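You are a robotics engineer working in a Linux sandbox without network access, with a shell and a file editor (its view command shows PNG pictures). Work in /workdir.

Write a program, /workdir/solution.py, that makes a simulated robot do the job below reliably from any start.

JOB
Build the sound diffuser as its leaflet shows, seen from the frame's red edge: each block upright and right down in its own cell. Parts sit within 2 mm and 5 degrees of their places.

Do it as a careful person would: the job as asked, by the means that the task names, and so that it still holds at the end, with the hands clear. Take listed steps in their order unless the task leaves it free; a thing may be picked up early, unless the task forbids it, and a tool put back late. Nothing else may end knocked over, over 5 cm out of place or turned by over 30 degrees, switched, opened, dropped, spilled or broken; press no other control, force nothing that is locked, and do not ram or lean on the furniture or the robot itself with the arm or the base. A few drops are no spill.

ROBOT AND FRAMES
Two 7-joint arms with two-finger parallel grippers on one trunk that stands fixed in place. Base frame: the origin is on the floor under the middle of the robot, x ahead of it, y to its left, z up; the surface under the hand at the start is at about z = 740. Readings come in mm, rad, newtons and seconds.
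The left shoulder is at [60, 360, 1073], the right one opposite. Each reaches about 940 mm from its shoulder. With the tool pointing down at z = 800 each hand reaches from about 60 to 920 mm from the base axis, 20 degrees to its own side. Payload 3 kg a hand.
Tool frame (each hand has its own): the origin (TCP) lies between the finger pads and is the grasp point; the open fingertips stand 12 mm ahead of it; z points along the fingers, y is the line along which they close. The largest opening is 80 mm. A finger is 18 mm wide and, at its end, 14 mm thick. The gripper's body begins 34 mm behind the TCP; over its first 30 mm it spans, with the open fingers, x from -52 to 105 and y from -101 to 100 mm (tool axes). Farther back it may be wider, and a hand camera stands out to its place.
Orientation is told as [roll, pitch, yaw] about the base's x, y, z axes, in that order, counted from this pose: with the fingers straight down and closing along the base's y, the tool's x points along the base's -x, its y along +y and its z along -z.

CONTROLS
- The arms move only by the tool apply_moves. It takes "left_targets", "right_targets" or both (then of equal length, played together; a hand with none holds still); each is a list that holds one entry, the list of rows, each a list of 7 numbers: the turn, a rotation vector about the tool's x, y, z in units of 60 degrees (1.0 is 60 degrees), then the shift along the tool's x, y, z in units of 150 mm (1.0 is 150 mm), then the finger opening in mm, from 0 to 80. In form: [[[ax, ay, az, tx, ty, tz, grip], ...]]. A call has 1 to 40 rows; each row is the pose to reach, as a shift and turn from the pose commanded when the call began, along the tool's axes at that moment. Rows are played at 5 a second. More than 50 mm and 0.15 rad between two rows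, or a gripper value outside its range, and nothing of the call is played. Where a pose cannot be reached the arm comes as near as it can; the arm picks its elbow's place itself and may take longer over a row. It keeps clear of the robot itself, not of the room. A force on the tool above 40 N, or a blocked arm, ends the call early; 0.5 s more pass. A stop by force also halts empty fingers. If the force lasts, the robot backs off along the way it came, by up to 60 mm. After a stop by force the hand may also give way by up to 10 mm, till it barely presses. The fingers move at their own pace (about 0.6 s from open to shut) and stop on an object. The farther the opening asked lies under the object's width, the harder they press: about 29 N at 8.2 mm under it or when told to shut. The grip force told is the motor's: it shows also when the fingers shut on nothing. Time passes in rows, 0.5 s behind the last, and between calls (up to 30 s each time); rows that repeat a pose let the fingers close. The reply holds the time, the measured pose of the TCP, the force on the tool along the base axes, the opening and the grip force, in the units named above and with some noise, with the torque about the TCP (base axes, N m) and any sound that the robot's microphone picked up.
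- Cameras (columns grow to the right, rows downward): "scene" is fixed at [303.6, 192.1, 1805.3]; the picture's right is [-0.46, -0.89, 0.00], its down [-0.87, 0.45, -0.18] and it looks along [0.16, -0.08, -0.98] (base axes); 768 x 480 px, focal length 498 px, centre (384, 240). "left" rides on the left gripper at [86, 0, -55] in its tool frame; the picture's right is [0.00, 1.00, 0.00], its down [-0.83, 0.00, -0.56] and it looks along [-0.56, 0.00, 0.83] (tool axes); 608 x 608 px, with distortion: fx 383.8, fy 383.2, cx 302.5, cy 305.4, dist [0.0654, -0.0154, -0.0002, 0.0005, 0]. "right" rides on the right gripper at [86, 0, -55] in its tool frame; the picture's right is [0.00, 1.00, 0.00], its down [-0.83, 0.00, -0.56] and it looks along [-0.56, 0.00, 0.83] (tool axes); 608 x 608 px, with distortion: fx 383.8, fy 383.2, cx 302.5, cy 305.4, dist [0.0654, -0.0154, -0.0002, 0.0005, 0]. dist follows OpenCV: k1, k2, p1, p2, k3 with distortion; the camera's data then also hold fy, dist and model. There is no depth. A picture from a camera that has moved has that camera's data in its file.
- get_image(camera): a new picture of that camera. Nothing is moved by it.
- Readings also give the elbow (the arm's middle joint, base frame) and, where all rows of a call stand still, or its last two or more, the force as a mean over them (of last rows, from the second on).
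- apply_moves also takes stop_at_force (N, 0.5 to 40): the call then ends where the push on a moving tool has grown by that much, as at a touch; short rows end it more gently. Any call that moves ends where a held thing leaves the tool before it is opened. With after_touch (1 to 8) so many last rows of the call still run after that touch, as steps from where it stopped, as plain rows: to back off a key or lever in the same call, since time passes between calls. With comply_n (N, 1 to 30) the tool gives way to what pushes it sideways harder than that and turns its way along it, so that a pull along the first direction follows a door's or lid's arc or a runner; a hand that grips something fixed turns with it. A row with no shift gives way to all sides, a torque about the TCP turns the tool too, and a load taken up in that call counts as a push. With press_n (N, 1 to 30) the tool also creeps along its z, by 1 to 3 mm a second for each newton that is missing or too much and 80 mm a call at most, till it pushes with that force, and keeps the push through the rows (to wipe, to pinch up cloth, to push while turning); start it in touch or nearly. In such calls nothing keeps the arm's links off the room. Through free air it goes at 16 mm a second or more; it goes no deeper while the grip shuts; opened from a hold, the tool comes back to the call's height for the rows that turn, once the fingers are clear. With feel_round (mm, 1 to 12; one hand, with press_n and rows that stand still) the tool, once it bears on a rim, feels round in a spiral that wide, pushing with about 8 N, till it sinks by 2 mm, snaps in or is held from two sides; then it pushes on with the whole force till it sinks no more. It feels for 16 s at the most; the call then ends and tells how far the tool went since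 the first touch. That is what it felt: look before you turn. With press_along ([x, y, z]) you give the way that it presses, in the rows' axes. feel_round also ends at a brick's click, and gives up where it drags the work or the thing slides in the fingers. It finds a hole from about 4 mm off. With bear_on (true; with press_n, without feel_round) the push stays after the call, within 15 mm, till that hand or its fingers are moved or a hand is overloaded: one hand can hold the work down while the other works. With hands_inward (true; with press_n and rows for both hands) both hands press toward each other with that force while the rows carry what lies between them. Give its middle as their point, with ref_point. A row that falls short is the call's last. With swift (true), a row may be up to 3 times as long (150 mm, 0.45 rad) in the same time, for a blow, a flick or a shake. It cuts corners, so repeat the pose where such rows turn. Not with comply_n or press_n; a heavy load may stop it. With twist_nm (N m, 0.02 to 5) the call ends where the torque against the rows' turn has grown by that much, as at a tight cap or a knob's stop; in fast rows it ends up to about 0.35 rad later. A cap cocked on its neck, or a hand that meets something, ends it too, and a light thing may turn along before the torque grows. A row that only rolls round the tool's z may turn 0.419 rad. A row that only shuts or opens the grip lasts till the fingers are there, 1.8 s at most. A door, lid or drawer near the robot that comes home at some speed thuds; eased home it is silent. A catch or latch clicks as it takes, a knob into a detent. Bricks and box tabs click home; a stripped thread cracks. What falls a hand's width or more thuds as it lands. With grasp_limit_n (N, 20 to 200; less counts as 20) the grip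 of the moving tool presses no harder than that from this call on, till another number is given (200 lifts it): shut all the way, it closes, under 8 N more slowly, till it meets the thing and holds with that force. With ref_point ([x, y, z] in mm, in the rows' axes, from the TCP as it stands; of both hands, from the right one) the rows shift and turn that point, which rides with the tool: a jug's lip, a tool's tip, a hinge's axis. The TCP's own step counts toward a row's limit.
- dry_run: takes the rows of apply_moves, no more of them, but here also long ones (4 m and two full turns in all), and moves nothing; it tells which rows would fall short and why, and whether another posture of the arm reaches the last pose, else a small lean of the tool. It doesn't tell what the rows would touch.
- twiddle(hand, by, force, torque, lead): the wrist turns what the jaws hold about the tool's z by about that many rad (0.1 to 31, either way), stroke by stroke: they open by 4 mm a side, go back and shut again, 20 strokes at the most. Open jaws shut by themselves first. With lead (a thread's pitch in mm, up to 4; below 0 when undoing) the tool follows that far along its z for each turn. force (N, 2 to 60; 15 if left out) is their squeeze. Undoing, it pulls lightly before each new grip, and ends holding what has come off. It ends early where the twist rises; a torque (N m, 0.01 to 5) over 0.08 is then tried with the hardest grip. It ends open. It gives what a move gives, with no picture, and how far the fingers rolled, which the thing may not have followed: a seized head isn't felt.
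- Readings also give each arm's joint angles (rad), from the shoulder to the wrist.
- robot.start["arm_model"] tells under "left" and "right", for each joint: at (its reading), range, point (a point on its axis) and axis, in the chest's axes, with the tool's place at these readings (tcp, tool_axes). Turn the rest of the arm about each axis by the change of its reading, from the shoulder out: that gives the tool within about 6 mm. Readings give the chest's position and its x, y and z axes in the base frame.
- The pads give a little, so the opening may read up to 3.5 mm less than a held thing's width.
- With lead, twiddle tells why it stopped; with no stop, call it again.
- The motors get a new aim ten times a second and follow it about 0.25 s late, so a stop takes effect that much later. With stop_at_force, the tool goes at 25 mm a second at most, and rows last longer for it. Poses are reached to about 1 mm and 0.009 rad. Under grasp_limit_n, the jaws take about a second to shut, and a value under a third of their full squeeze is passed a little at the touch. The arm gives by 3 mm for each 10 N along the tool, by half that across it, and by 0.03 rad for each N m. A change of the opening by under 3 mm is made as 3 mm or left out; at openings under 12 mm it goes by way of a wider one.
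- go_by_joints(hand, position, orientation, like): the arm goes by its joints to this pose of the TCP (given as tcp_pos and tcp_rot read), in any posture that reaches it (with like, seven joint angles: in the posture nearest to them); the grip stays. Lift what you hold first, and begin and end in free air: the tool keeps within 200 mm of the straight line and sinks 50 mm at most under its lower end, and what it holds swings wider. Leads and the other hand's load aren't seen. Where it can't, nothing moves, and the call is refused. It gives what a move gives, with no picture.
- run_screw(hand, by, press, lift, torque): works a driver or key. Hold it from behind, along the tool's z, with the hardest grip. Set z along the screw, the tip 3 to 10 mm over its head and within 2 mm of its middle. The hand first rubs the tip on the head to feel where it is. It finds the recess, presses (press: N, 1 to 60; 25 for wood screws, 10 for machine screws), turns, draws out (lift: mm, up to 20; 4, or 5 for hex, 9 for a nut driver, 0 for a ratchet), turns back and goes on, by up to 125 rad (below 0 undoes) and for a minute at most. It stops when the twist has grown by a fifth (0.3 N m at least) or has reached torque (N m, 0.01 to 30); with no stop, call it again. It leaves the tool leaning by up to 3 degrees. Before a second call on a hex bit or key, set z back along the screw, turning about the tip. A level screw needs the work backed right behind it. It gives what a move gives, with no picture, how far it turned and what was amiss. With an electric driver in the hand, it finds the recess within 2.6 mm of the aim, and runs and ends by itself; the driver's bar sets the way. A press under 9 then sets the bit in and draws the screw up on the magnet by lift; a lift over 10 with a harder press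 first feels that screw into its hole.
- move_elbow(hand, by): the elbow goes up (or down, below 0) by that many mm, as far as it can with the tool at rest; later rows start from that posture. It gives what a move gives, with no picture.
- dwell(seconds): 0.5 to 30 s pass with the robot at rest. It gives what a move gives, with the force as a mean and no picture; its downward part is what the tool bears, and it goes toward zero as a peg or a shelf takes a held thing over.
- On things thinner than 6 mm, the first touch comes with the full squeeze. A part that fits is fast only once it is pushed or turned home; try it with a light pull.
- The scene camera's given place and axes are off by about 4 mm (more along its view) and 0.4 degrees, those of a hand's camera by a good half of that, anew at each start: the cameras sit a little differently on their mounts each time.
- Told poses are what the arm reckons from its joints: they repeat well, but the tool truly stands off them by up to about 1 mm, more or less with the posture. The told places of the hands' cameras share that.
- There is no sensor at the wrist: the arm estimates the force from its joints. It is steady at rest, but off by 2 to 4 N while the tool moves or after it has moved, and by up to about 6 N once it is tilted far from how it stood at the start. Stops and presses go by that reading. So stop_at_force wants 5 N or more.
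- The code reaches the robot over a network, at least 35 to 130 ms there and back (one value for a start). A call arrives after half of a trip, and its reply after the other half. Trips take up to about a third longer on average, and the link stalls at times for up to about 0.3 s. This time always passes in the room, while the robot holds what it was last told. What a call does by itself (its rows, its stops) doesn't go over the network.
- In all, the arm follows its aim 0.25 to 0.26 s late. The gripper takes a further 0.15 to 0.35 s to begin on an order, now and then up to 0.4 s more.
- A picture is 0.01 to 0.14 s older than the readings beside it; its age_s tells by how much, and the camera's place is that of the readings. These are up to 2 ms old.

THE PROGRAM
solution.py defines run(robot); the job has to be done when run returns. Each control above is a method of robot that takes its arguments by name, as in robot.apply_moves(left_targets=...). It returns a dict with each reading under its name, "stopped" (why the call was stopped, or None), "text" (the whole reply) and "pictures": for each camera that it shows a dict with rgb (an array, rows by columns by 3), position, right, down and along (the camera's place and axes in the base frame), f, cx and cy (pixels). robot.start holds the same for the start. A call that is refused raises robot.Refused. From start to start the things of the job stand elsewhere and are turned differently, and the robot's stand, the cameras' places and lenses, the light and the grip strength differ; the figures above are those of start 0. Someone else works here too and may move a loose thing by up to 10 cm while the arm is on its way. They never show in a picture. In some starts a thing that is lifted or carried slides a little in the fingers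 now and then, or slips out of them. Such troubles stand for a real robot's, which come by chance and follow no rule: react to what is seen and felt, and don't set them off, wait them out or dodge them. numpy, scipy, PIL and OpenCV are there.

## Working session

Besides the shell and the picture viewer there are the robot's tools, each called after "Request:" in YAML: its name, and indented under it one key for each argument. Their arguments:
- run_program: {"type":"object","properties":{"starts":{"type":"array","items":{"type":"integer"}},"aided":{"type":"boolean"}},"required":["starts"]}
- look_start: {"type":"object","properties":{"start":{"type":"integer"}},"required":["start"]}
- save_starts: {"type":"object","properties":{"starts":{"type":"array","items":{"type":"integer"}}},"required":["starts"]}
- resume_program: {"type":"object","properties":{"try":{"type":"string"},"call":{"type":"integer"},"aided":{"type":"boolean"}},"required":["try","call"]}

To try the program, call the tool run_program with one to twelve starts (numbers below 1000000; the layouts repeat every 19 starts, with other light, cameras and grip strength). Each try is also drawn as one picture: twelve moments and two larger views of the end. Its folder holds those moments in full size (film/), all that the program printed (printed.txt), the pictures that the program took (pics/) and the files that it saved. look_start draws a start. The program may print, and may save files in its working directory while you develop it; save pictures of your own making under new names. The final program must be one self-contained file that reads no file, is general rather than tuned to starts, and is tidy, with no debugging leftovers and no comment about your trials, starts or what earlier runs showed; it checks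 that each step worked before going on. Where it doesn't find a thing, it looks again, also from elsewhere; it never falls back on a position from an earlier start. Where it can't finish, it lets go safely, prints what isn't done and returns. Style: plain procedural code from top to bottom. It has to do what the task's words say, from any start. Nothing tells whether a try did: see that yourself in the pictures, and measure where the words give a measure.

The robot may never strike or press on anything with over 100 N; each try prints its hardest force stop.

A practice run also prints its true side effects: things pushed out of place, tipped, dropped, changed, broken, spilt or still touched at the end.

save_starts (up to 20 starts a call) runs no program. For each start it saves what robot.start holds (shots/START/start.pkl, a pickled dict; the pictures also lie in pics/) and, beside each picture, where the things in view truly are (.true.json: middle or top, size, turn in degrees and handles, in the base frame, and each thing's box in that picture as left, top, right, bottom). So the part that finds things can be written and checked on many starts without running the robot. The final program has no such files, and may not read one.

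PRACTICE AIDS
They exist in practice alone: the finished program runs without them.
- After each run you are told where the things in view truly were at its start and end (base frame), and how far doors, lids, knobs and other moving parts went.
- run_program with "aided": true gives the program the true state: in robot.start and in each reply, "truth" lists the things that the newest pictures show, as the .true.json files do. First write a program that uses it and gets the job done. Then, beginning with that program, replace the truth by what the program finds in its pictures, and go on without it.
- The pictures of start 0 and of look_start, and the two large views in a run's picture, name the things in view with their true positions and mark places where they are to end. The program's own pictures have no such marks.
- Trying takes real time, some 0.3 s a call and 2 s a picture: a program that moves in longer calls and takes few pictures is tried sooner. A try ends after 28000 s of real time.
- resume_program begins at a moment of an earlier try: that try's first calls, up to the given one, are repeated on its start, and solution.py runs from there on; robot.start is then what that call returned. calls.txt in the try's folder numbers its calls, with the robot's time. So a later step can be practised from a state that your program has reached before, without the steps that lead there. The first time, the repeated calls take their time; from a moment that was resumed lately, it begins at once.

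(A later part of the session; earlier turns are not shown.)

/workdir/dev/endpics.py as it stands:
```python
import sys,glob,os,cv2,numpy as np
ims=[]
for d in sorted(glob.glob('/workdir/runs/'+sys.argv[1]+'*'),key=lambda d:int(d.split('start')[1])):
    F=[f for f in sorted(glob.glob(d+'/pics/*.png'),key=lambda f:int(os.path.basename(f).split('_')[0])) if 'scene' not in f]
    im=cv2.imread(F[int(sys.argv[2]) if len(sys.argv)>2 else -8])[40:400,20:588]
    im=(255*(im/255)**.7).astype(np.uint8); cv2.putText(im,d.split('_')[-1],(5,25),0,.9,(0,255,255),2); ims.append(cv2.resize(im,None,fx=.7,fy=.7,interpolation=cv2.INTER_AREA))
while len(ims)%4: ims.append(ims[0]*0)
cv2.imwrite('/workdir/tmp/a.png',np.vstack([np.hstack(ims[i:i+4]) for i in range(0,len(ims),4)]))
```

View /workdir/tmp/a.png

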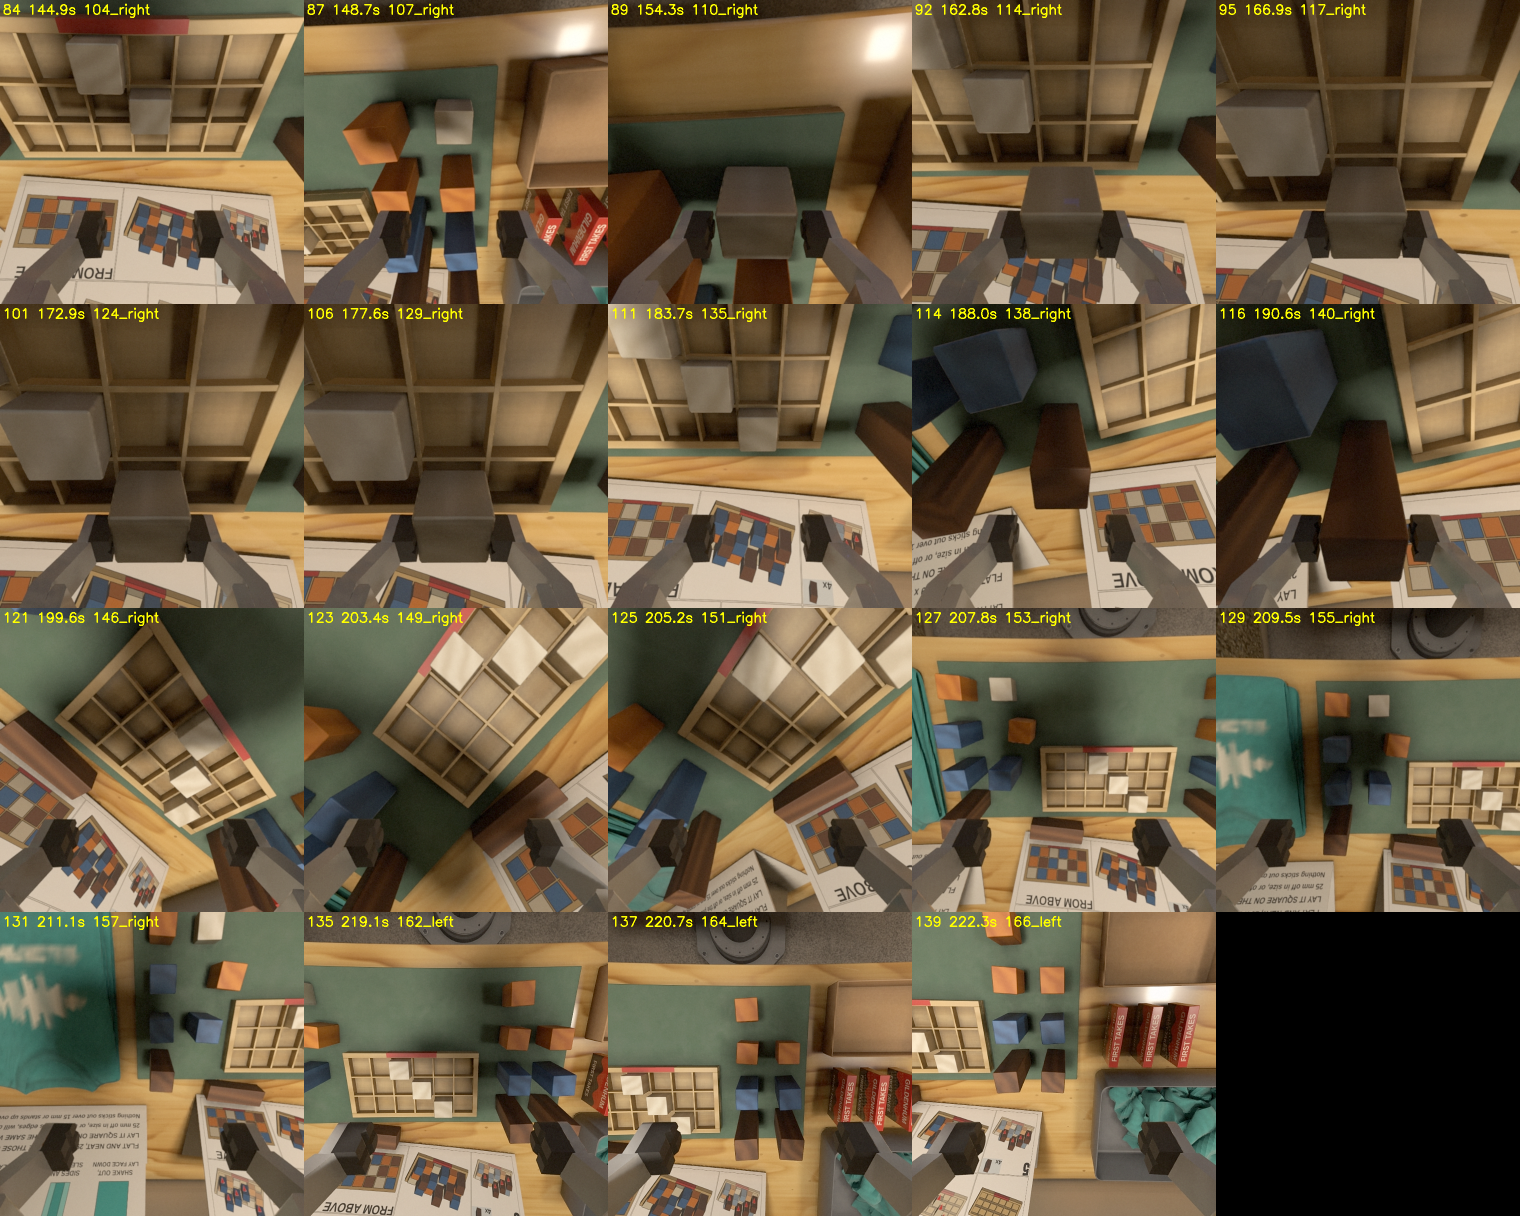

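```bash
cd /workdir; python3 dev/endpics.py 043; cp tmp/a.png tmp/b.png; cat > dev/t50.py <<'E'
import sys,glob,os,json,cv2,numpy as np
# mid-run surveys: pictures taken from high up (z>1100) after the first dry run
ims=[]
for d in sorted(sum((glob.glob('/workdir/runs/'+a+'_*') for a in sys.argv[1:]),[])):
    F=[f for f in sorted(glob.glob(d+'/pics/*.png'),key=lambda f:int(os.path.basename(f).split('_')[0])) if not os.path.basename(f).startswith('000') and 'scene' not in f]
    L=[l.split() for l in open(d+'/calls.txt')]
    dry=[float(l[1]) for l in L if l[3]=='dry_run']; C=[float(l[1]) for l in L if l[3]=='get_image']
    Z=[json.load(open(f[:-3]+'json'))['position'][2] for f in F]
    out=[]
    for a,b in zip(dry,dry[1:]):
        I=[i for i,t in enumerate(C) if a<t<=b and Z[i]>1105]
        if len(I)>=4:
            out.append((C[I[0]],len([t for t in C if a<t<C[I[0]]])))
            for i in (I[0]-4,I[0]-2,I[0]):
                im=cv2.imread(F[i]); im=(255*(im/255)**.7).astype(np.uint8); cv2.putText(im,f'{d.split("start")[1]} {C[i]:.0f}s',(5,48),0,1.6,(0,255,255),3)
                ims.append(cv2.resize(im,None,fx=.3,fy=.3,interpolation=cv2.INTER_AREA))
    print(os.path.basename(d),out)
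while len(ims)%9: ims.append(ims[0]*0)
cv2.imwrite('/workdir/tmp/a.png',np.vstack([np.hstack(ims[i:i+9]) for i in range(0,len(ims),9)]))
E
python3 dev/t50.py 041 042 043
```

```text
041_start300 []
041_start301 []
041_start302 []
041_start303 []
041_start304 [(178.2, 2)]
041_start305 [(260.2, 5), (637.1, 5)]
041_start306 []
042_start307 [(108.0, 5), (393.0, 5), (478.1, 5), (578.6, 5)]
042_start308 [(110.3, 5), (358.8, 2)]
042_start309 [(221.3, 2), (377.5, 5)]
042_start310 []
042_start311 []
042_start312 [(234.6, 5), (524.9, 5)]
042_start313 []
043_start314 []
043_start315 [(255.4, 5), (533.1, 5), (783.9, 5)]
043_start316 []
043_start317 [(207.8, 5), (355.7, 5), (553.6, 5), (693.3, 1), (733.2, 1)]
043_start318 []
```

View /workdir/tmp/b.png

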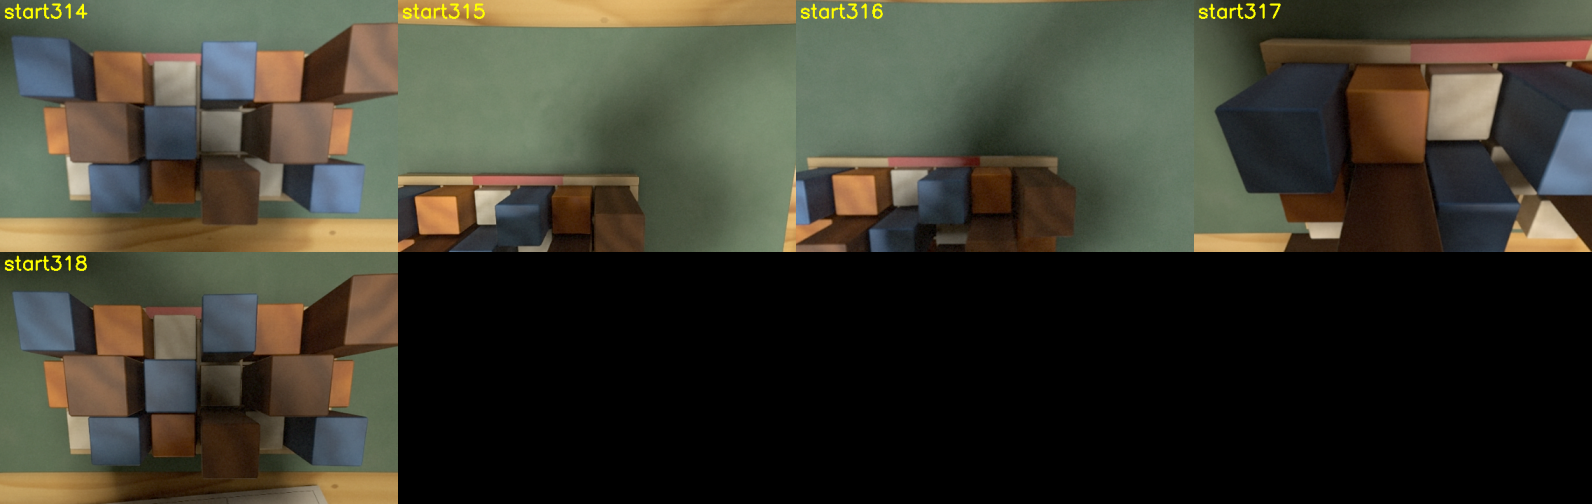

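View /workdir/tmp/a.png

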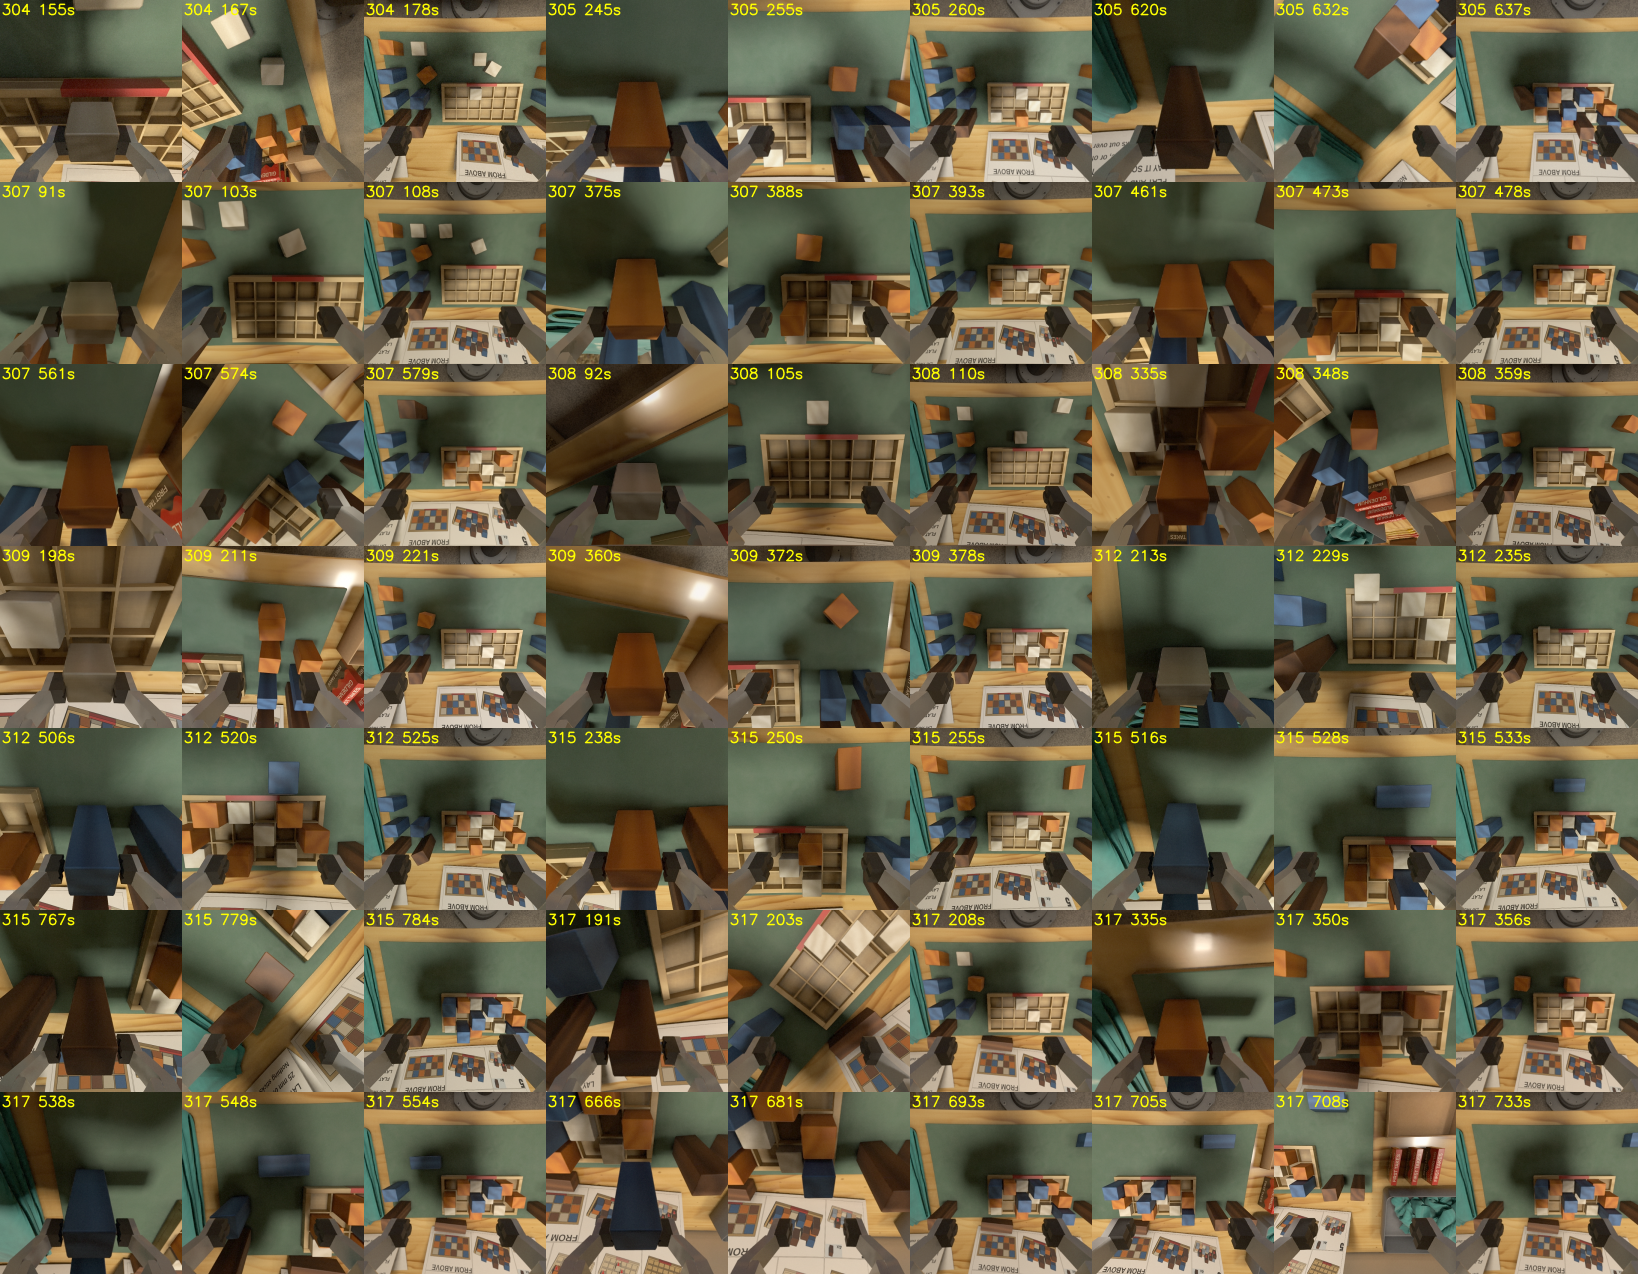

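```bash
cd /workdir; grep -l "Not finished" runs/0[2-4]*/printed.txt | while read f; do d=$(dirname $f); echo "== $d: $(cut -c1-150 $f | tail -1)"; [ -f $d/log.txt ] && grep "found" $d/log.txt | tail -2 | cut -c1-170; done; python3 - <<'E'
import glob,os,cv2,numpy as np
ims=[]
for d in ('043_start315','043_start316'):
    F=[f for f in sorted(glob.glob('/workdir/runs/'+d+'/pics/*.png'),key=lambda f:int(os.path.basename(f).split('_')[0])) if 'scene' not in f]
    ims.append(np.hstack([cv2.resize((255*(cv2.imread(F[i])/255)**.7).astype(np.uint8),None,fx=.65,fy=.65,interpolation=cv2.INTER_AREA) for i in (-9,-7,-6,-3)]))
cv2.imwrite('/workdir/tmp/a.png',np.vstack(ims))
E
```

```text
== runs/022_start12: Not finished: no white block was found that a hand can take and set in. Cells still to fill, as (row from the red edge, column from the right): [(0, 0
 209.5 p52    found white [495.2 165.1 768.7] yaw 15 lean 0 sh 0.89  False
 293.5 p68    found orange [ 483.  -149.8  782.6] yaw 90 lean 0 sh 0.96  False
== runs/022_start16: Not finished: no blue block was found that a hand can take and set in. Cells still to fill, as (row from the red edge, column from the right): [(0, 5)
 768.2 p147   found orange [ 409.9 -278.4  782.9] yaw 3 lean 0 sh 0.91  False
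 873.4 p168   found blue [ 654.8 -101.7  759.9] yaw 18 lean 90 sh 0.92  True
== runs/022_start18: Not finished: no brown block was found that a hand can take and set in. Cells still to fill, as (row from the red edge, column from the right): [(2, 3
1006.7 p202   found blue [ 477.4 -201.4  797. ] yaw 1 lean 0 sh 0.93  False
1162.7 p233   found brown [634.9 -50.7 765.3] yaw 5 lean 89 sh 0.93  True
== runs/025_start1: Not finished: no white block was found that a hand can take and set in. Cells still to fill, as (row from the red edge, column from the right): [(0, 0
  80.8 p20    found white [480.5 -99.  768.5] yaw 31 lean 0 sh 0.79  False
  83.8 p21    found white [ 486.3 -294.2  768.5] yaw 3 lean 0 sh 0.79  False
== runs/025_start4: Not finished: no blue block was found that a hand can take and set in. Cells still to fill, as (row from the red edge, column from the right): [(0, 5)
 960.9 p172   found blue [691.7 -37.5 765.4] yaw 80 lean 82 sh 0.97  True
1228.0 p210   found blue [369.9  76.4 796.4] yaw 89 lean 0 sh 0.86  True
== runs/027_start6: Not finished: too many moves failed. Cells still to fill, as (row from the red edge, column from the right): [(0, 0), (0, 1), (0, 3), (0, 4), (0, 5), 
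1227.8 p228   found orange [516.4 -72.4 794.2] yaw 90 lean 24 sh 0.93  True
3341.0 p604   found orange [490.7 -77.2 804.6] yaw 64 lean 0 sh 0.88  False
== runs/027_start7: Not finished: no blue block was found that a hand can take and set in. Cells still to fill, as (row from the red edge, column from the right): [(0, 5)
 819.0 p164   found blue [697.8 -24.5 786.8] yaw 0 lean 0 sh 0.97  False
 871.7 p175   found blue [ 700.2 -106.8  759.8] yaw 79 lean 90 sh 0.96  True
== runs/032_start28: Not finished: no white block was found that a hand can take and set in. Cells still to fill, as (row from the red edge, column from the right): [(0, 0
  81.2 p20    found white [488.6 -72.  768.5] yaw 10 lean 0 sh 0.79  False
  88.3 p21    found white [421.4 161.2 761.9] yaw 89 lean 23 sh 0.91  True
== runs/032_start38: Not finished: no white block was found that a hand can take and set in. Cells still to fill, as (row from the red edge, column from the right): [(0, 0
  88.4 p21    found white [ 756.8 -349.9  759.1] yaw 2 lean 90 sh 0.64  False
 280.4 p55    found white [ 393.6 -171.3  768.1] yaw 8 lean 0 sh 0.85  False
== runs/033_start41: Not finished: no orange block was found that a hand can take and set in. Cells still to fill, as (row from the red edge, column from the right): [(0, 
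== runs/035_start52: Not finished: no brown block was found that a hand can take and set in. Cells still to fill, as (row from the red edge, column from the right): [(0, 5
 871.3 p161   found brown [617.1 309.7 772.2] yaw 88 lean 88 sh 0.64  True
 954.2 p178   found brown [611.4 307.  767.6] yaw 89 lean 90 sh 0.95  True
== runs/037_start95: Not finished: no orange block was found that a hand can take and set in. Cells still to fill, as (row from the red edge, column from the right): [(0, 
 690.1 p138   found orange [461.  168.1 782.9] yaw 87 lean 0 sh 0.94  False
1137.8 p207   found orange [447.8 147.  782.8] yaw 67 lean 0 sh 0.89  False
== runs/039_start74: Not finished: no white block was found that a hand can take and set in. Cells still to fill, as (row from the red edge, column from the right): [(0, 3
  83.1 p21    found white [486.6 192.9 768.9] yaw 87 lean 0 sh 0.81  False
 776.4 p133   found white [665.5 -56.6 778.9] yaw 90 lean 90 sh 0.69  True
== runs/040_start93: Not finished: too many moves failed. Cells still to fill, as (row from the red edge, column from the right): [(0, 0), (0, 3), (0, 5), (1, 1), (1, 2), 
5329.2 p573   found brown [712.9 277.  773.9] yaw 2 lean 85 sh 0.92  True
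5415.9 p580   found brown [713.  276.7 773.9] yaw 2 lean 85 sh 0.90  True
== runs/043_start317: Not finished: no brown block was found that a hand can take and set in. Cells still to fill, as (row from the red edge, column from the right): [(2, 3
```

View /workdir/tmp/a.png

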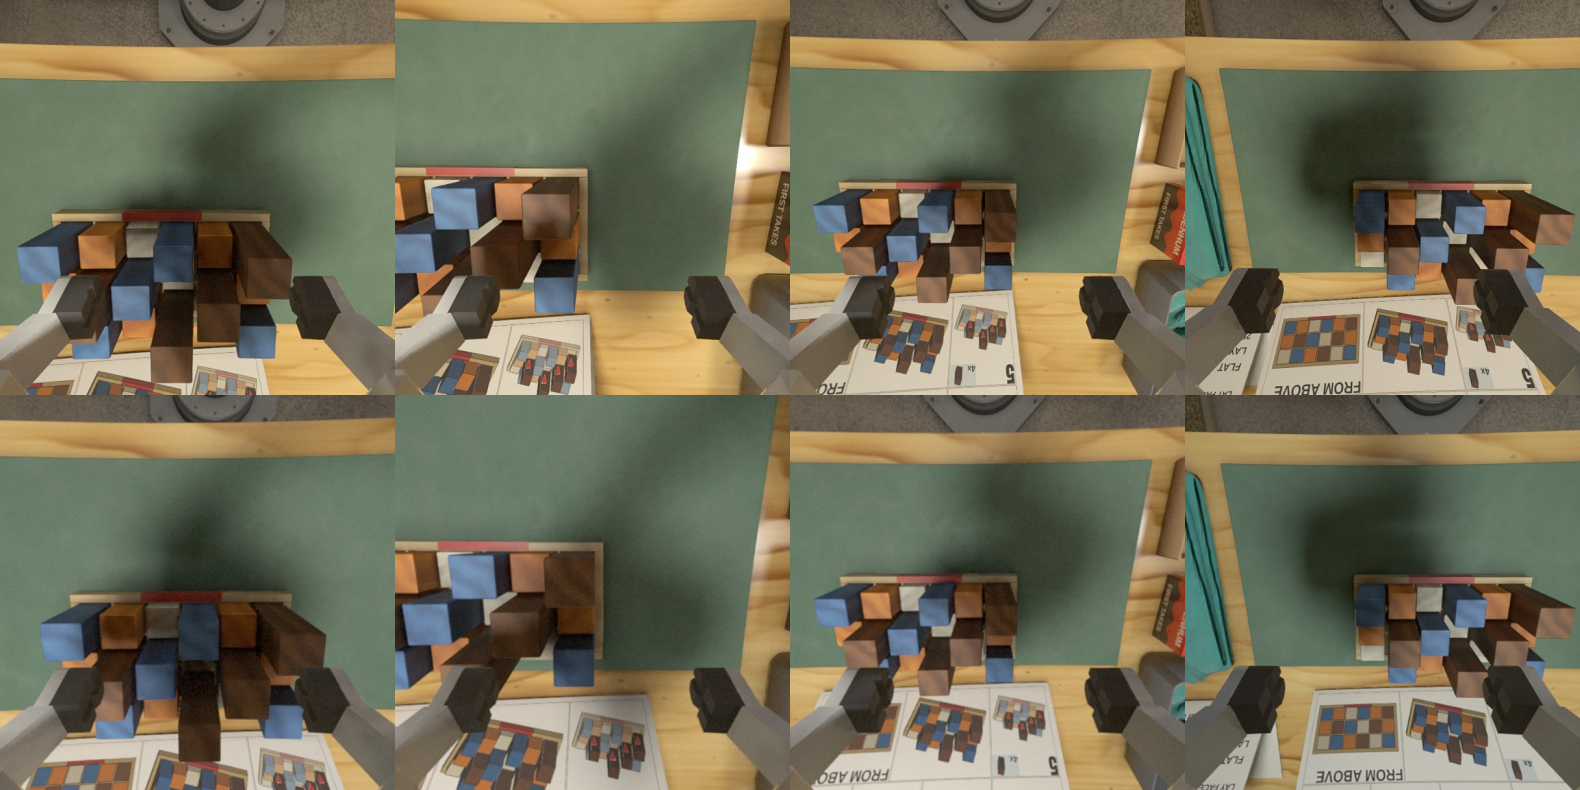

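Request:
run_program:
  starts: [400,401,402,403,404,405,406]

```text
start 400: the program ran to its end; ended at 789 s after 458 calls; force stops 0; side effects: none; picture: runs/044_start400/film.png
truly, at the start (base frame, mm): white diffuser block middle [480.0, -100.0, 768.0], turned -59.0 degrees; white diffuser block middle [486.0, -295.0, 768.0], turned -87.0 degrees; white diffuser block middle [458.0, 135.0, 768.0], turned -146.0 degrees; white diffuser block middle [486.0, -378.0, 768.0], turned -90.0 degrees; orange diffuser block middle [486.0, 18.0, 782.0], turned -87.0 degrees; orange diffuser block middle [496.0, -464.0, 782.0], turned -74.0 degrees; orange diffuser block middle [581.0, 136.0, 782.0], turned 178.0 degrees; orange diffuser block middle [561.0, -378.0, 782.0], turned -87.0 degrees; orange diffuser block middle [561.0, 18.0, 782.0], turned -94.0 degrees; blue diffuser block middle [561.0, -452.0, 796.0], turned -90.0 degrees; blue diffuser block middle [636.0, 92.0, 796.0], turned -87.0 degrees; blue diffuser block middle [636.0, -378.0, 796.0], turned -94.0 degrees; blue diffuser block middle [636.0, 18.0, 796.0], turned -90.0 degrees; blue diffuser block middle [636.0, -452.0, 796.0], turned -87.0 degrees; brown diffuser block middle [711.0, 92.0, 810.0], turned -94.0 degrees; brown diffuser block middle [711.0, -378.0, 810.0], turned -90.0 degrees
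truly, at the end (base frame, mm): white diffuser block middle [667.0, -159.0, 777.0], turned 0.0 degrees; white diffuser block middle [624.0, -200.0, 777.0], turned 0.0 degrees; white diffuser block middle [708.0, -117.0, 777.0], turned 180.0 degrees; white diffuser block middle [709.0, -286.0, 777.0], turned -180.0 degrees; orange diffuser block middle [709.0, -201.0, 791.0], turned -90.0 degrees; orange diffuser block middle [667.0, -286.0, 791.0], turned 180.0 degrees; orange diffuser block middle [667.0, -74.0, 791.0], turned -90.0 degrees; orange diffuser block middle [624.0, -243.0, 791.0], turned -90.0 degrees; orange diffuser block middle [624.0, -116.0, 791.0], turned -90.0 degrees; blue diffuser block middle [625.0, -285.0, 805.0], turned -90.0 degrees; blue diffuser block middle [709.0, -74.0, 805.0], turned -91.0 degrees; blue diffuser block middle [667.0, -201.0, 805.0], turned -89.0 degrees; blue diffuser block middle [625.0, -159.0, 805.0], turned -90.0 degrees; blue diffuser block middle [709.0, -243.0, 805.0], turned -90.0 degrees; brown diffuser block middle [625.0, -74.0, 819.0], turned -90.0 degrees; brown diffuser block middle [709.0, -159.0, 819.0], turned -90.0 degrees
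The diffuser is built.

start 401: the program ran to its end; ended at 922 s after 502 calls; force stops 0; side effects: none; picture: runs/044_start401/film.png
truly, at the start (base frame, mm): white diffuser block middle [325.0, 80.0, 768.0], turned 176.0 degrees; white diffuser block middle [346.0, -108.0, 768.0], turned -151.0 degrees; white diffuser block middle [290.0, 248.0, 768.0], turned 164.0 degrees; white diffuser block middle [347.0, -205.0, 768.0], turned 99.0 degrees; orange diffuser block middle [336.0, 168.0, 782.0], turned -87.0 degrees; orange diffuser block middle [336.0, -302.0, 782.0], turned -93.0 degrees; orange diffuser block middle [411.0, 242.0, 782.0], turned -90.0 degrees; orange diffuser block middle [411.0, -228.0, 782.0], turned -87.0 degrees; orange diffuser block middle [411.0, 168.0, 782.0], turned -94.0 degrees; blue diffuser block middle [411.0, -302.0, 796.0], turned -90.0 degrees; blue diffuser block middle [486.0, 242.0, 796.0], turned -87.0 degrees; blue diffuser block middle [486.0, -228.0, 796.0], turned -94.0 degrees; blue diffuser block middle [486.0, 168.0, 796.0], turned -90.0 degrees; blue diffuser block middle [486.0, -302.0, 796.0], turned -87.0 degrees; brown diffuser block middle [561.0, 242.0, 810.0], turned -94.0 degrees; brown diffuser block middle [561.0, -228.0, 810.0], turned -90.0 degrees
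truly, at the end (base frame, mm): white diffuser block middle [517.0, -8.0, 777.0], turned 90.0 degrees; white diffuser block middle [474.0, -51.0, 777.0], turned -180.0 degrees; white diffuser block middle [559.0, 34.0, 777.0], turned -180.0 degrees; white diffuser block middle [558.0, -136.0, 777.0], turned 90.0 degrees; orange diffuser block middle [559.0, -51.0, 791.0], turned -90.0 degrees; orange diffuser block middle [517.0, -136.0, 791.0], turned 180.0 degrees; orange diffuser block middle [517.0, 76.0, 791.0], turned 0.0 degrees; orange diffuser block middle [475.0, -93.0, 791.0], turned -90.0 degrees; orange diffuser block middle [474.0, 33.0, 791.0], turned -90.0 degrees; blue diffuser block middle [474.0, -135.0, 805.0], turned -90.0 degrees; blue diffuser block middle [559.0, 75.0, 805.0], turned -90.0 degrees; blue diffuser block middle [516.0, -51.0, 805.0], turned -90.0 degrees; blue diffuser block middle [475.0, -9.0, 805.0], turned -90.0 degrees; blue diffuser block middle [558.0, -94.0, 805.0], turned 90.0 degrees; brown diffuser block middle [474.0, 76.0, 819.0], turned -91.0 degrees; brown diffuser block middle [558.0, -8.0, 819.0], turned -90.0 degrees
The diffuser is built.

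start 402: the program ran to its end; ended at 871 s after 505 calls; force stops 0; side effects: none; picture: runs/044_start402/film.png
truly, at the start (base frame, mm): white diffuser block middle [436.0, 35.0, 768.0], turned -90.0 degrees; white diffuser block middle [436.0, -195.0, 768.0], turned -87.0 degrees; white diffuser block middle [417.0, 202.0, 768.0], turned -30.0 degrees; white diffuser block middle [436.0, -278.0, 768.0], turned -90.0 degrees; orange diffuser block middle [436.0, 118.0, 782.0], turned -87.0 degrees; orange diffuser block middle [436.0, -352.0, 782.0], turned -93.0 degrees; orange diffuser block middle [511.0, 192.0, 782.0], turned -90.0 degrees; orange diffuser block middle [500.0, -269.0, 782.0], turned -66.0 degrees; orange diffuser block middle [511.0, 118.0, 782.0], turned -94.0 degrees; blue diffuser block middle [511.0, -352.0, 796.0], turned -90.0 degrees; blue diffuser block middle [586.0, 192.0, 796.0], turned -87.0 degrees; blue diffuser block middle [586.0, -278.0, 796.0], turned -94.0 degrees; blue diffuser block middle [584.0, 98.0, 796.0], turned 79.0 degrees; blue diffuser block middle [586.0, -352.0, 796.0], turned -87.0 degrees; brown diffuser block middle [661.0, 192.0, 810.0], turned -94.0 degrees; brown diffuser block middle [661.0, -278.0, 810.0], turned -90.0 degrees
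truly, at the end (base frame, mm): white diffuser block middle [616.0, -59.0, 777.0], turned -180.0 degrees; white diffuser block middle [574.0, -101.0, 777.0], turned -89.0 degrees; white diffuser block middle [659.0, -16.0, 777.0], turned 90.0 degrees; white diffuser block middle [659.0, -185.0, 777.0], turned 0.0 degrees; orange diffuser block middle [659.0, -101.0, 791.0], turned -180.0 degrees; orange diffuser block middle [575.0, -143.0, 791.0], turned -90.0 degrees; orange diffuser block middle [617.0, 26.0, 791.0], turned 0.0 degrees; orange diffuser block middle [617.0, -186.0, 791.0], turned 0.0 degrees; orange diffuser block middle [574.0, -16.0, 791.0], turned -90.0 degrees; blue diffuser block middle [658.0, -143.0, 805.0], turned -90.0 degrees; blue diffuser block middle [659.0, 26.0, 805.0], turned -90.0 degrees; blue diffuser block middle [616.0, -100.0, 805.0], turned -90.0 degrees; blue diffuser block middle [574.0, -59.0, 805.0], turned 90.0 degrees; blue diffuser block middle [574.0, -185.0, 805.0], turned -90.0 degrees; brown diffuser block middle [574.0, 25.0, 819.0], turned -90.0 degrees; brown diffuser block middle [658.0, -59.0, 819.0], turned -90.0 degrees
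The diffuser is built.

start 403: the program ran to its end; ended at 881 s after 503 calls; force stops 0; side effects: none; picture: runs/044_start403/film.png
truly, at the start (base frame, mm): white diffuser block middle [367.0, -87.0, 768.0], turned -8.0 degrees; white diffuser block middle [359.0, -266.0, 768.0], turned -119.0 degrees; white diffuser block middle [362.0, 136.0, 768.0], turned -166.0 degrees; white diffuser block middle [386.0, -378.0, 768.0], turned -90.0 degrees; orange diffuser block middle [386.0, 18.0, 782.0], turned -87.0 degrees; orange diffuser block middle [386.0, -452.0, 782.0], turned -93.0 degrees; orange diffuser block middle [461.0, 92.0, 782.0], turned -90.0 degrees; orange diffuser block middle [461.0, -378.0, 782.0], turned -87.0 degrees; orange diffuser block middle [462.0, 1.0, 782.0], turned -121.0 degrees; blue diffuser block middle [461.0, -452.0, 796.0], turned -90.0 degrees; blue diffuser block middle [536.0, 92.0, 796.0], turned -87.0 degrees; blue diffuser block middle [536.0, -378.0, 796.0], turned -94.0 degrees; blue diffuser block middle [536.0, 18.0, 796.0], turned -90.0 degrees; blue diffuser block middle [536.0, -452.0, 796.0], turned -87.0 degrees; brown diffuser block middle [611.0, 92.0, 810.0], turned -94.0 degrees; brown diffuser block middle [611.0, -378.0, 810.0], turned -90.0 degrees
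truly, at the end (base frame, mm): white diffuser block middle [566.0, -159.0, 777.0], turned -90.0 degrees; white diffuser block middle [609.0, -116.0, 777.0], turned -90.0 degrees; white diffuser block middle [609.0, -285.0, 777.0], turned -180.0 degrees; orange diffuser block middle [525.0, -116.0, 791.0], turned -90.0 degrees; orange diffuser block middle [566.0, -285.0, 791.0], turned 180.0 degrees; orange diffuser block middle [566.0, -74.0, 791.0], turned 0.0 degrees; orange diffuser block middle [524.0, -243.0, 791.0], turned -90.0 degrees; blue diffuser block middle [609.0, -243.0, 805.0], turned -90.0 degrees; blue diffuser block middle [609.0, -74.0, 805.0], turned -90.0 degrees; blue diffuser block middle [525.0, -159.0, 805.0], turned -90.0 degrees; blue diffuser block middle [524.0, -286.0, 805.0], turned -90.0 degrees; brown diffuser block middle [524.0, -74.0, 819.0], turned -90.0 degrees; brown diffuser block middle [609.0, -158.0, 819.0], turned -90.0 degrees; brown diffuser block middle [567.0, -117.0, 819.0], turned 90.0 degrees; brown diffuser block middle [567.0, -242.0, 819.0], turned -90.0 degrees; folded teal t-shirt middle [515.0, -679.0, 769.0], turned -89.0 degrees
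The diffuser is built.

start 404: the program ran to its end; ended at 636 s after 388 calls; force stops 0; side effects: none; picture: runs/044_start404/film.png
truly, at the start (base frame, mm): white diffuser block middle [392.0, -123.0, 768.0], turned -65.0 degrees; white diffuser block middle [410.0, -239.0, 768.0], turned -128.0 degrees; white diffuser block middle [386.0, 92.0, 768.0], turned -93.0 degrees; white diffuser block middle [393.0, -352.0, 768.0], turned 48.0 degrees; orange diffuser block middle [386.0, 18.0, 782.0], turned -87.0 degrees; orange diffuser block middle [386.0, -452.0, 782.0], turned -93.0 degrees; orange diffuser block middle [461.0, 92.0, 782.0], turned -90.0 degrees; orange diffuser block middle [459.0, -356.0, 782.0], turned 75.0 degrees; orange diffuser block middle [461.0, 18.0, 782.0], turned -94.0 degrees; blue diffuser block middle [461.0, -452.0, 796.0], turned -90.0 degrees; blue diffuser block middle [536.0, 92.0, 796.0], turned -87.0 degrees; blue diffuser block middle [536.0, -378.0, 796.0], turned -94.0 degrees; blue diffuser block middle [536.0, 18.0, 796.0], turned -90.0 degrees; blue diffuser block middle [536.0, -452.0, 796.0], turned -87.0 degrees; brown diffuser block middle [611.0, 92.0, 810.0], turned -94.0 degrees; brown diffuser block middle [611.0, -378.0, 810.0], turned -90.0 degrees
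truly, at the end (base frame, mm): white diffuser block middle [567.0, -158.0, 777.0], turned -90.0 degrees; white diffuser block middle [524.0, -201.0, 777.0], turned -90.0 degrees; white diffuser block middle [609.0, -117.0, 777.0], turned -90.0 degrees; white diffuser block middle [608.0, -285.0, 777.0], turned 0.0 degrees; orange diffuser block middle [609.0, -200.0, 791.0], turned -90.0 degrees; orange diffuser block middle [566.0, -286.0, 791.0], turned 180.0 degrees; orange diffuser block middle [567.0, -74.0, 791.0], turned 0.0 degrees; orange diffuser block middle [524.0, -243.0, 791.0], turned 90.0 degrees; orange diffuser block middle [525.0, -116.0, 791.0], turned -90.0 degrees; blue diffuser block middle [609.0, -243.0, 805.0], turned -90.0 degrees; blue diffuser block middle [609.0, -75.0, 805.0], turned -91.0 degrees; blue diffuser block middle [567.0, -201.0, 805.0], turned -90.0 degrees; blue diffuser block middle [524.0, -159.0, 805.0], turned -90.0 degrees; blue diffuser block middle [525.0, -286.0, 805.0], turned -90.0 degrees; brown diffuser block middle [524.0, -74.0, 819.0], turned -90.0 degrees; brown diffuser block middle [609.0, -159.0, 819.0], turned -90.0 degrees
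The diffuser is built.

start 405: the program ran to its end; ended at 992 s after 556 calls; force stops 0; side effects: none; picture: runs/044_start405/film.png
truly, at the start (base frame, mm): white diffuser block middle [330.0, -120.0, 768.0], turned -7.0 degrees; white diffuser block middle [317.0, -237.0, 768.0], turned -6.0 degrees; white diffuser block middle [336.0, 92.0, 768.0], turned -93.0 degrees; white diffuser block middle [368.0, -370.0, 768.0], turned 1.0 degrees; orange diffuser block middle [336.0, 18.0, 782.0], turned -87.0 degrees; orange diffuser block middle [336.0, -452.0, 782.0], turned -93.0 degrees; orange diffuser block middle [411.0, 92.0, 782.0], turned -90.0 degrees; orange diffuser block middle [427.0, -373.0, 782.0], turned -165.0 degrees; orange diffuser block middle [411.0, 18.0, 782.0], turned -94.0 degrees; blue diffuser block middle [411.0, -452.0, 796.0], turned -90.0 degrees; blue diffuser block middle [485.0, 118.0, 796.0], turned -70.0 degrees; blue diffuser block middle [486.0, -378.0, 796.0], turned -94.0 degrees; blue diffuser block middle [486.0, 18.0, 796.0], turned -90.0 degrees; blue diffuser block middle [486.0, -452.0, 796.0], turned -87.0 degrees; brown diffuser block middle [561.0, 92.0, 810.0], turned -94.0 degrees; brown diffuser block middle [561.0, -378.0, 810.0], turned -90.0 degrees
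truly, at the end (base frame, mm): white diffuser block middle [516.0, -159.0, 777.0], turned 0.0 degrees; white diffuser block middle [474.0, -201.0, 777.0], turned 0.0 degrees; white diffuser block middle [559.0, -117.0, 777.0], turned -89.0 degrees; white diffuser block middle [558.0, -285.0, 777.0], turned -90.0 degrees; orange diffuser block middle [517.0, -74.0, 791.0], turned -90.0 degrees; orange diffuser block middle [517.0, -286.0, 791.0], turned -180.0 degrees; orange diffuser block middle [558.0, -201.0, 791.0], turned -91.0 degrees; orange diffuser block middle [474.0, -243.0, 791.0], turned 180.0 degrees; orange diffuser block middle [474.0, -117.0, 791.0], turned -90.0 degrees; blue diffuser block middle [475.0, -158.0, 805.0], turned -90.0 degrees; blue diffuser block middle [559.0, -75.0, 805.0], turned -90.0 degrees; blue diffuser block middle [559.0, -243.0, 805.0], turned -90.0 degrees; blue diffuser block middle [517.0, -201.0, 805.0], turned -180.0 degrees; blue diffuser block middle [475.0, -285.0, 805.0], turned -90.0 degrees; brown diffuser block middle [474.0, -74.0, 819.0], turned -90.0 degrees; brown diffuser block middle [559.0, -158.0, 819.0], turned -90.0 degrees
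The diffuser is built.

start 406: the program ran to its end; ended at 910 s after 514 calls; force stops 0; side effects: none; picture: runs/044_start406/film.png
truly, at the start (base frame, mm): white diffuser block middle [386.0, -15.0, 768.0], turned -90.0 degrees; white diffuser block middle [386.0, -245.0, 768.0], turned -87.0 degrees; white diffuser block middle [365.0, 154.0, 768.0], turned -116.0 degrees; white diffuser block middle [386.0, -328.0, 768.0], turned -90.0 degrees; orange diffuser block middle [386.0, 68.0, 782.0], turned -87.0 degrees; orange diffuser block middle [355.0, -412.0, 782.0], turned -127.0 degrees; orange diffuser block middle [461.0, 142.0, 782.0], turned -90.0 degrees; orange diffuser block middle [450.0, -305.0, 782.0], turned -45.0 degrees; orange diffuser block middle [461.0, 68.0, 782.0], turned -94.0 degrees; blue diffuser block middle [461.0, -402.0, 796.0], turned -90.0 degrees; blue diffuser block middle [536.0, 142.0, 796.0], turned -87.0 degrees; blue diffuser block middle [536.0, -328.0, 796.0], turned -94.0 degrees; blue diffuser block middle [533.0, 51.0, 796.0], turned 83.0 degrees; blue diffuser block middle [536.0, -402.0, 796.0], turned -87.0 degrees; brown diffuser block middle [611.0, 142.0, 810.0], turned -94.0 degrees; brown diffuser block middle [611.0, -328.0, 810.0], turned -90.0 degrees
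truly, at the end (base frame, mm): white diffuser block middle [567.0, -109.0, 777.0], turned 179.0 degrees; white diffuser block middle [524.0, -151.0, 777.0], turned -90.0 degrees; white diffuser block middle [609.0, -67.0, 777.0], turned 0.0 degrees; white diffuser block middle [608.0, -236.0, 777.0], turned -180.0 degrees; orange diffuser block middle [608.0, -151.0, 791.0], turned -90.0 degrees; orange diffuser block middle [566.0, -236.0, 791.0], turned -179.0 degrees; orange diffuser block middle [567.0, -24.0, 791.0], turned 0.0 degrees; orange diffuser block middle [524.0, -194.0, 791.0], turned 0.0 degrees; orange diffuser block middle [524.0, -67.0, 791.0], turned -90.0 degrees; blue diffuser block middle [609.0, -193.0, 805.0], turned -90.0 degrees; blue diffuser block middle [608.0, -25.0, 805.0], turned -90.0 degrees; blue diffuser block middle [566.0, -151.0, 805.0], turned -90.0 degrees; blue diffuser block middle [525.0, -109.0, 805.0], turned 90.0 degrees; blue diffuser block middle [524.0, -236.0, 805.0], turned -90.0 degrees; brown diffuser block middle [524.0, -25.0, 819.0], turned -90.0 degrees; brown diffuser block middle [609.0, -109.0, 819.0], turned -90.0 degrees
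The diffuser is built.
```

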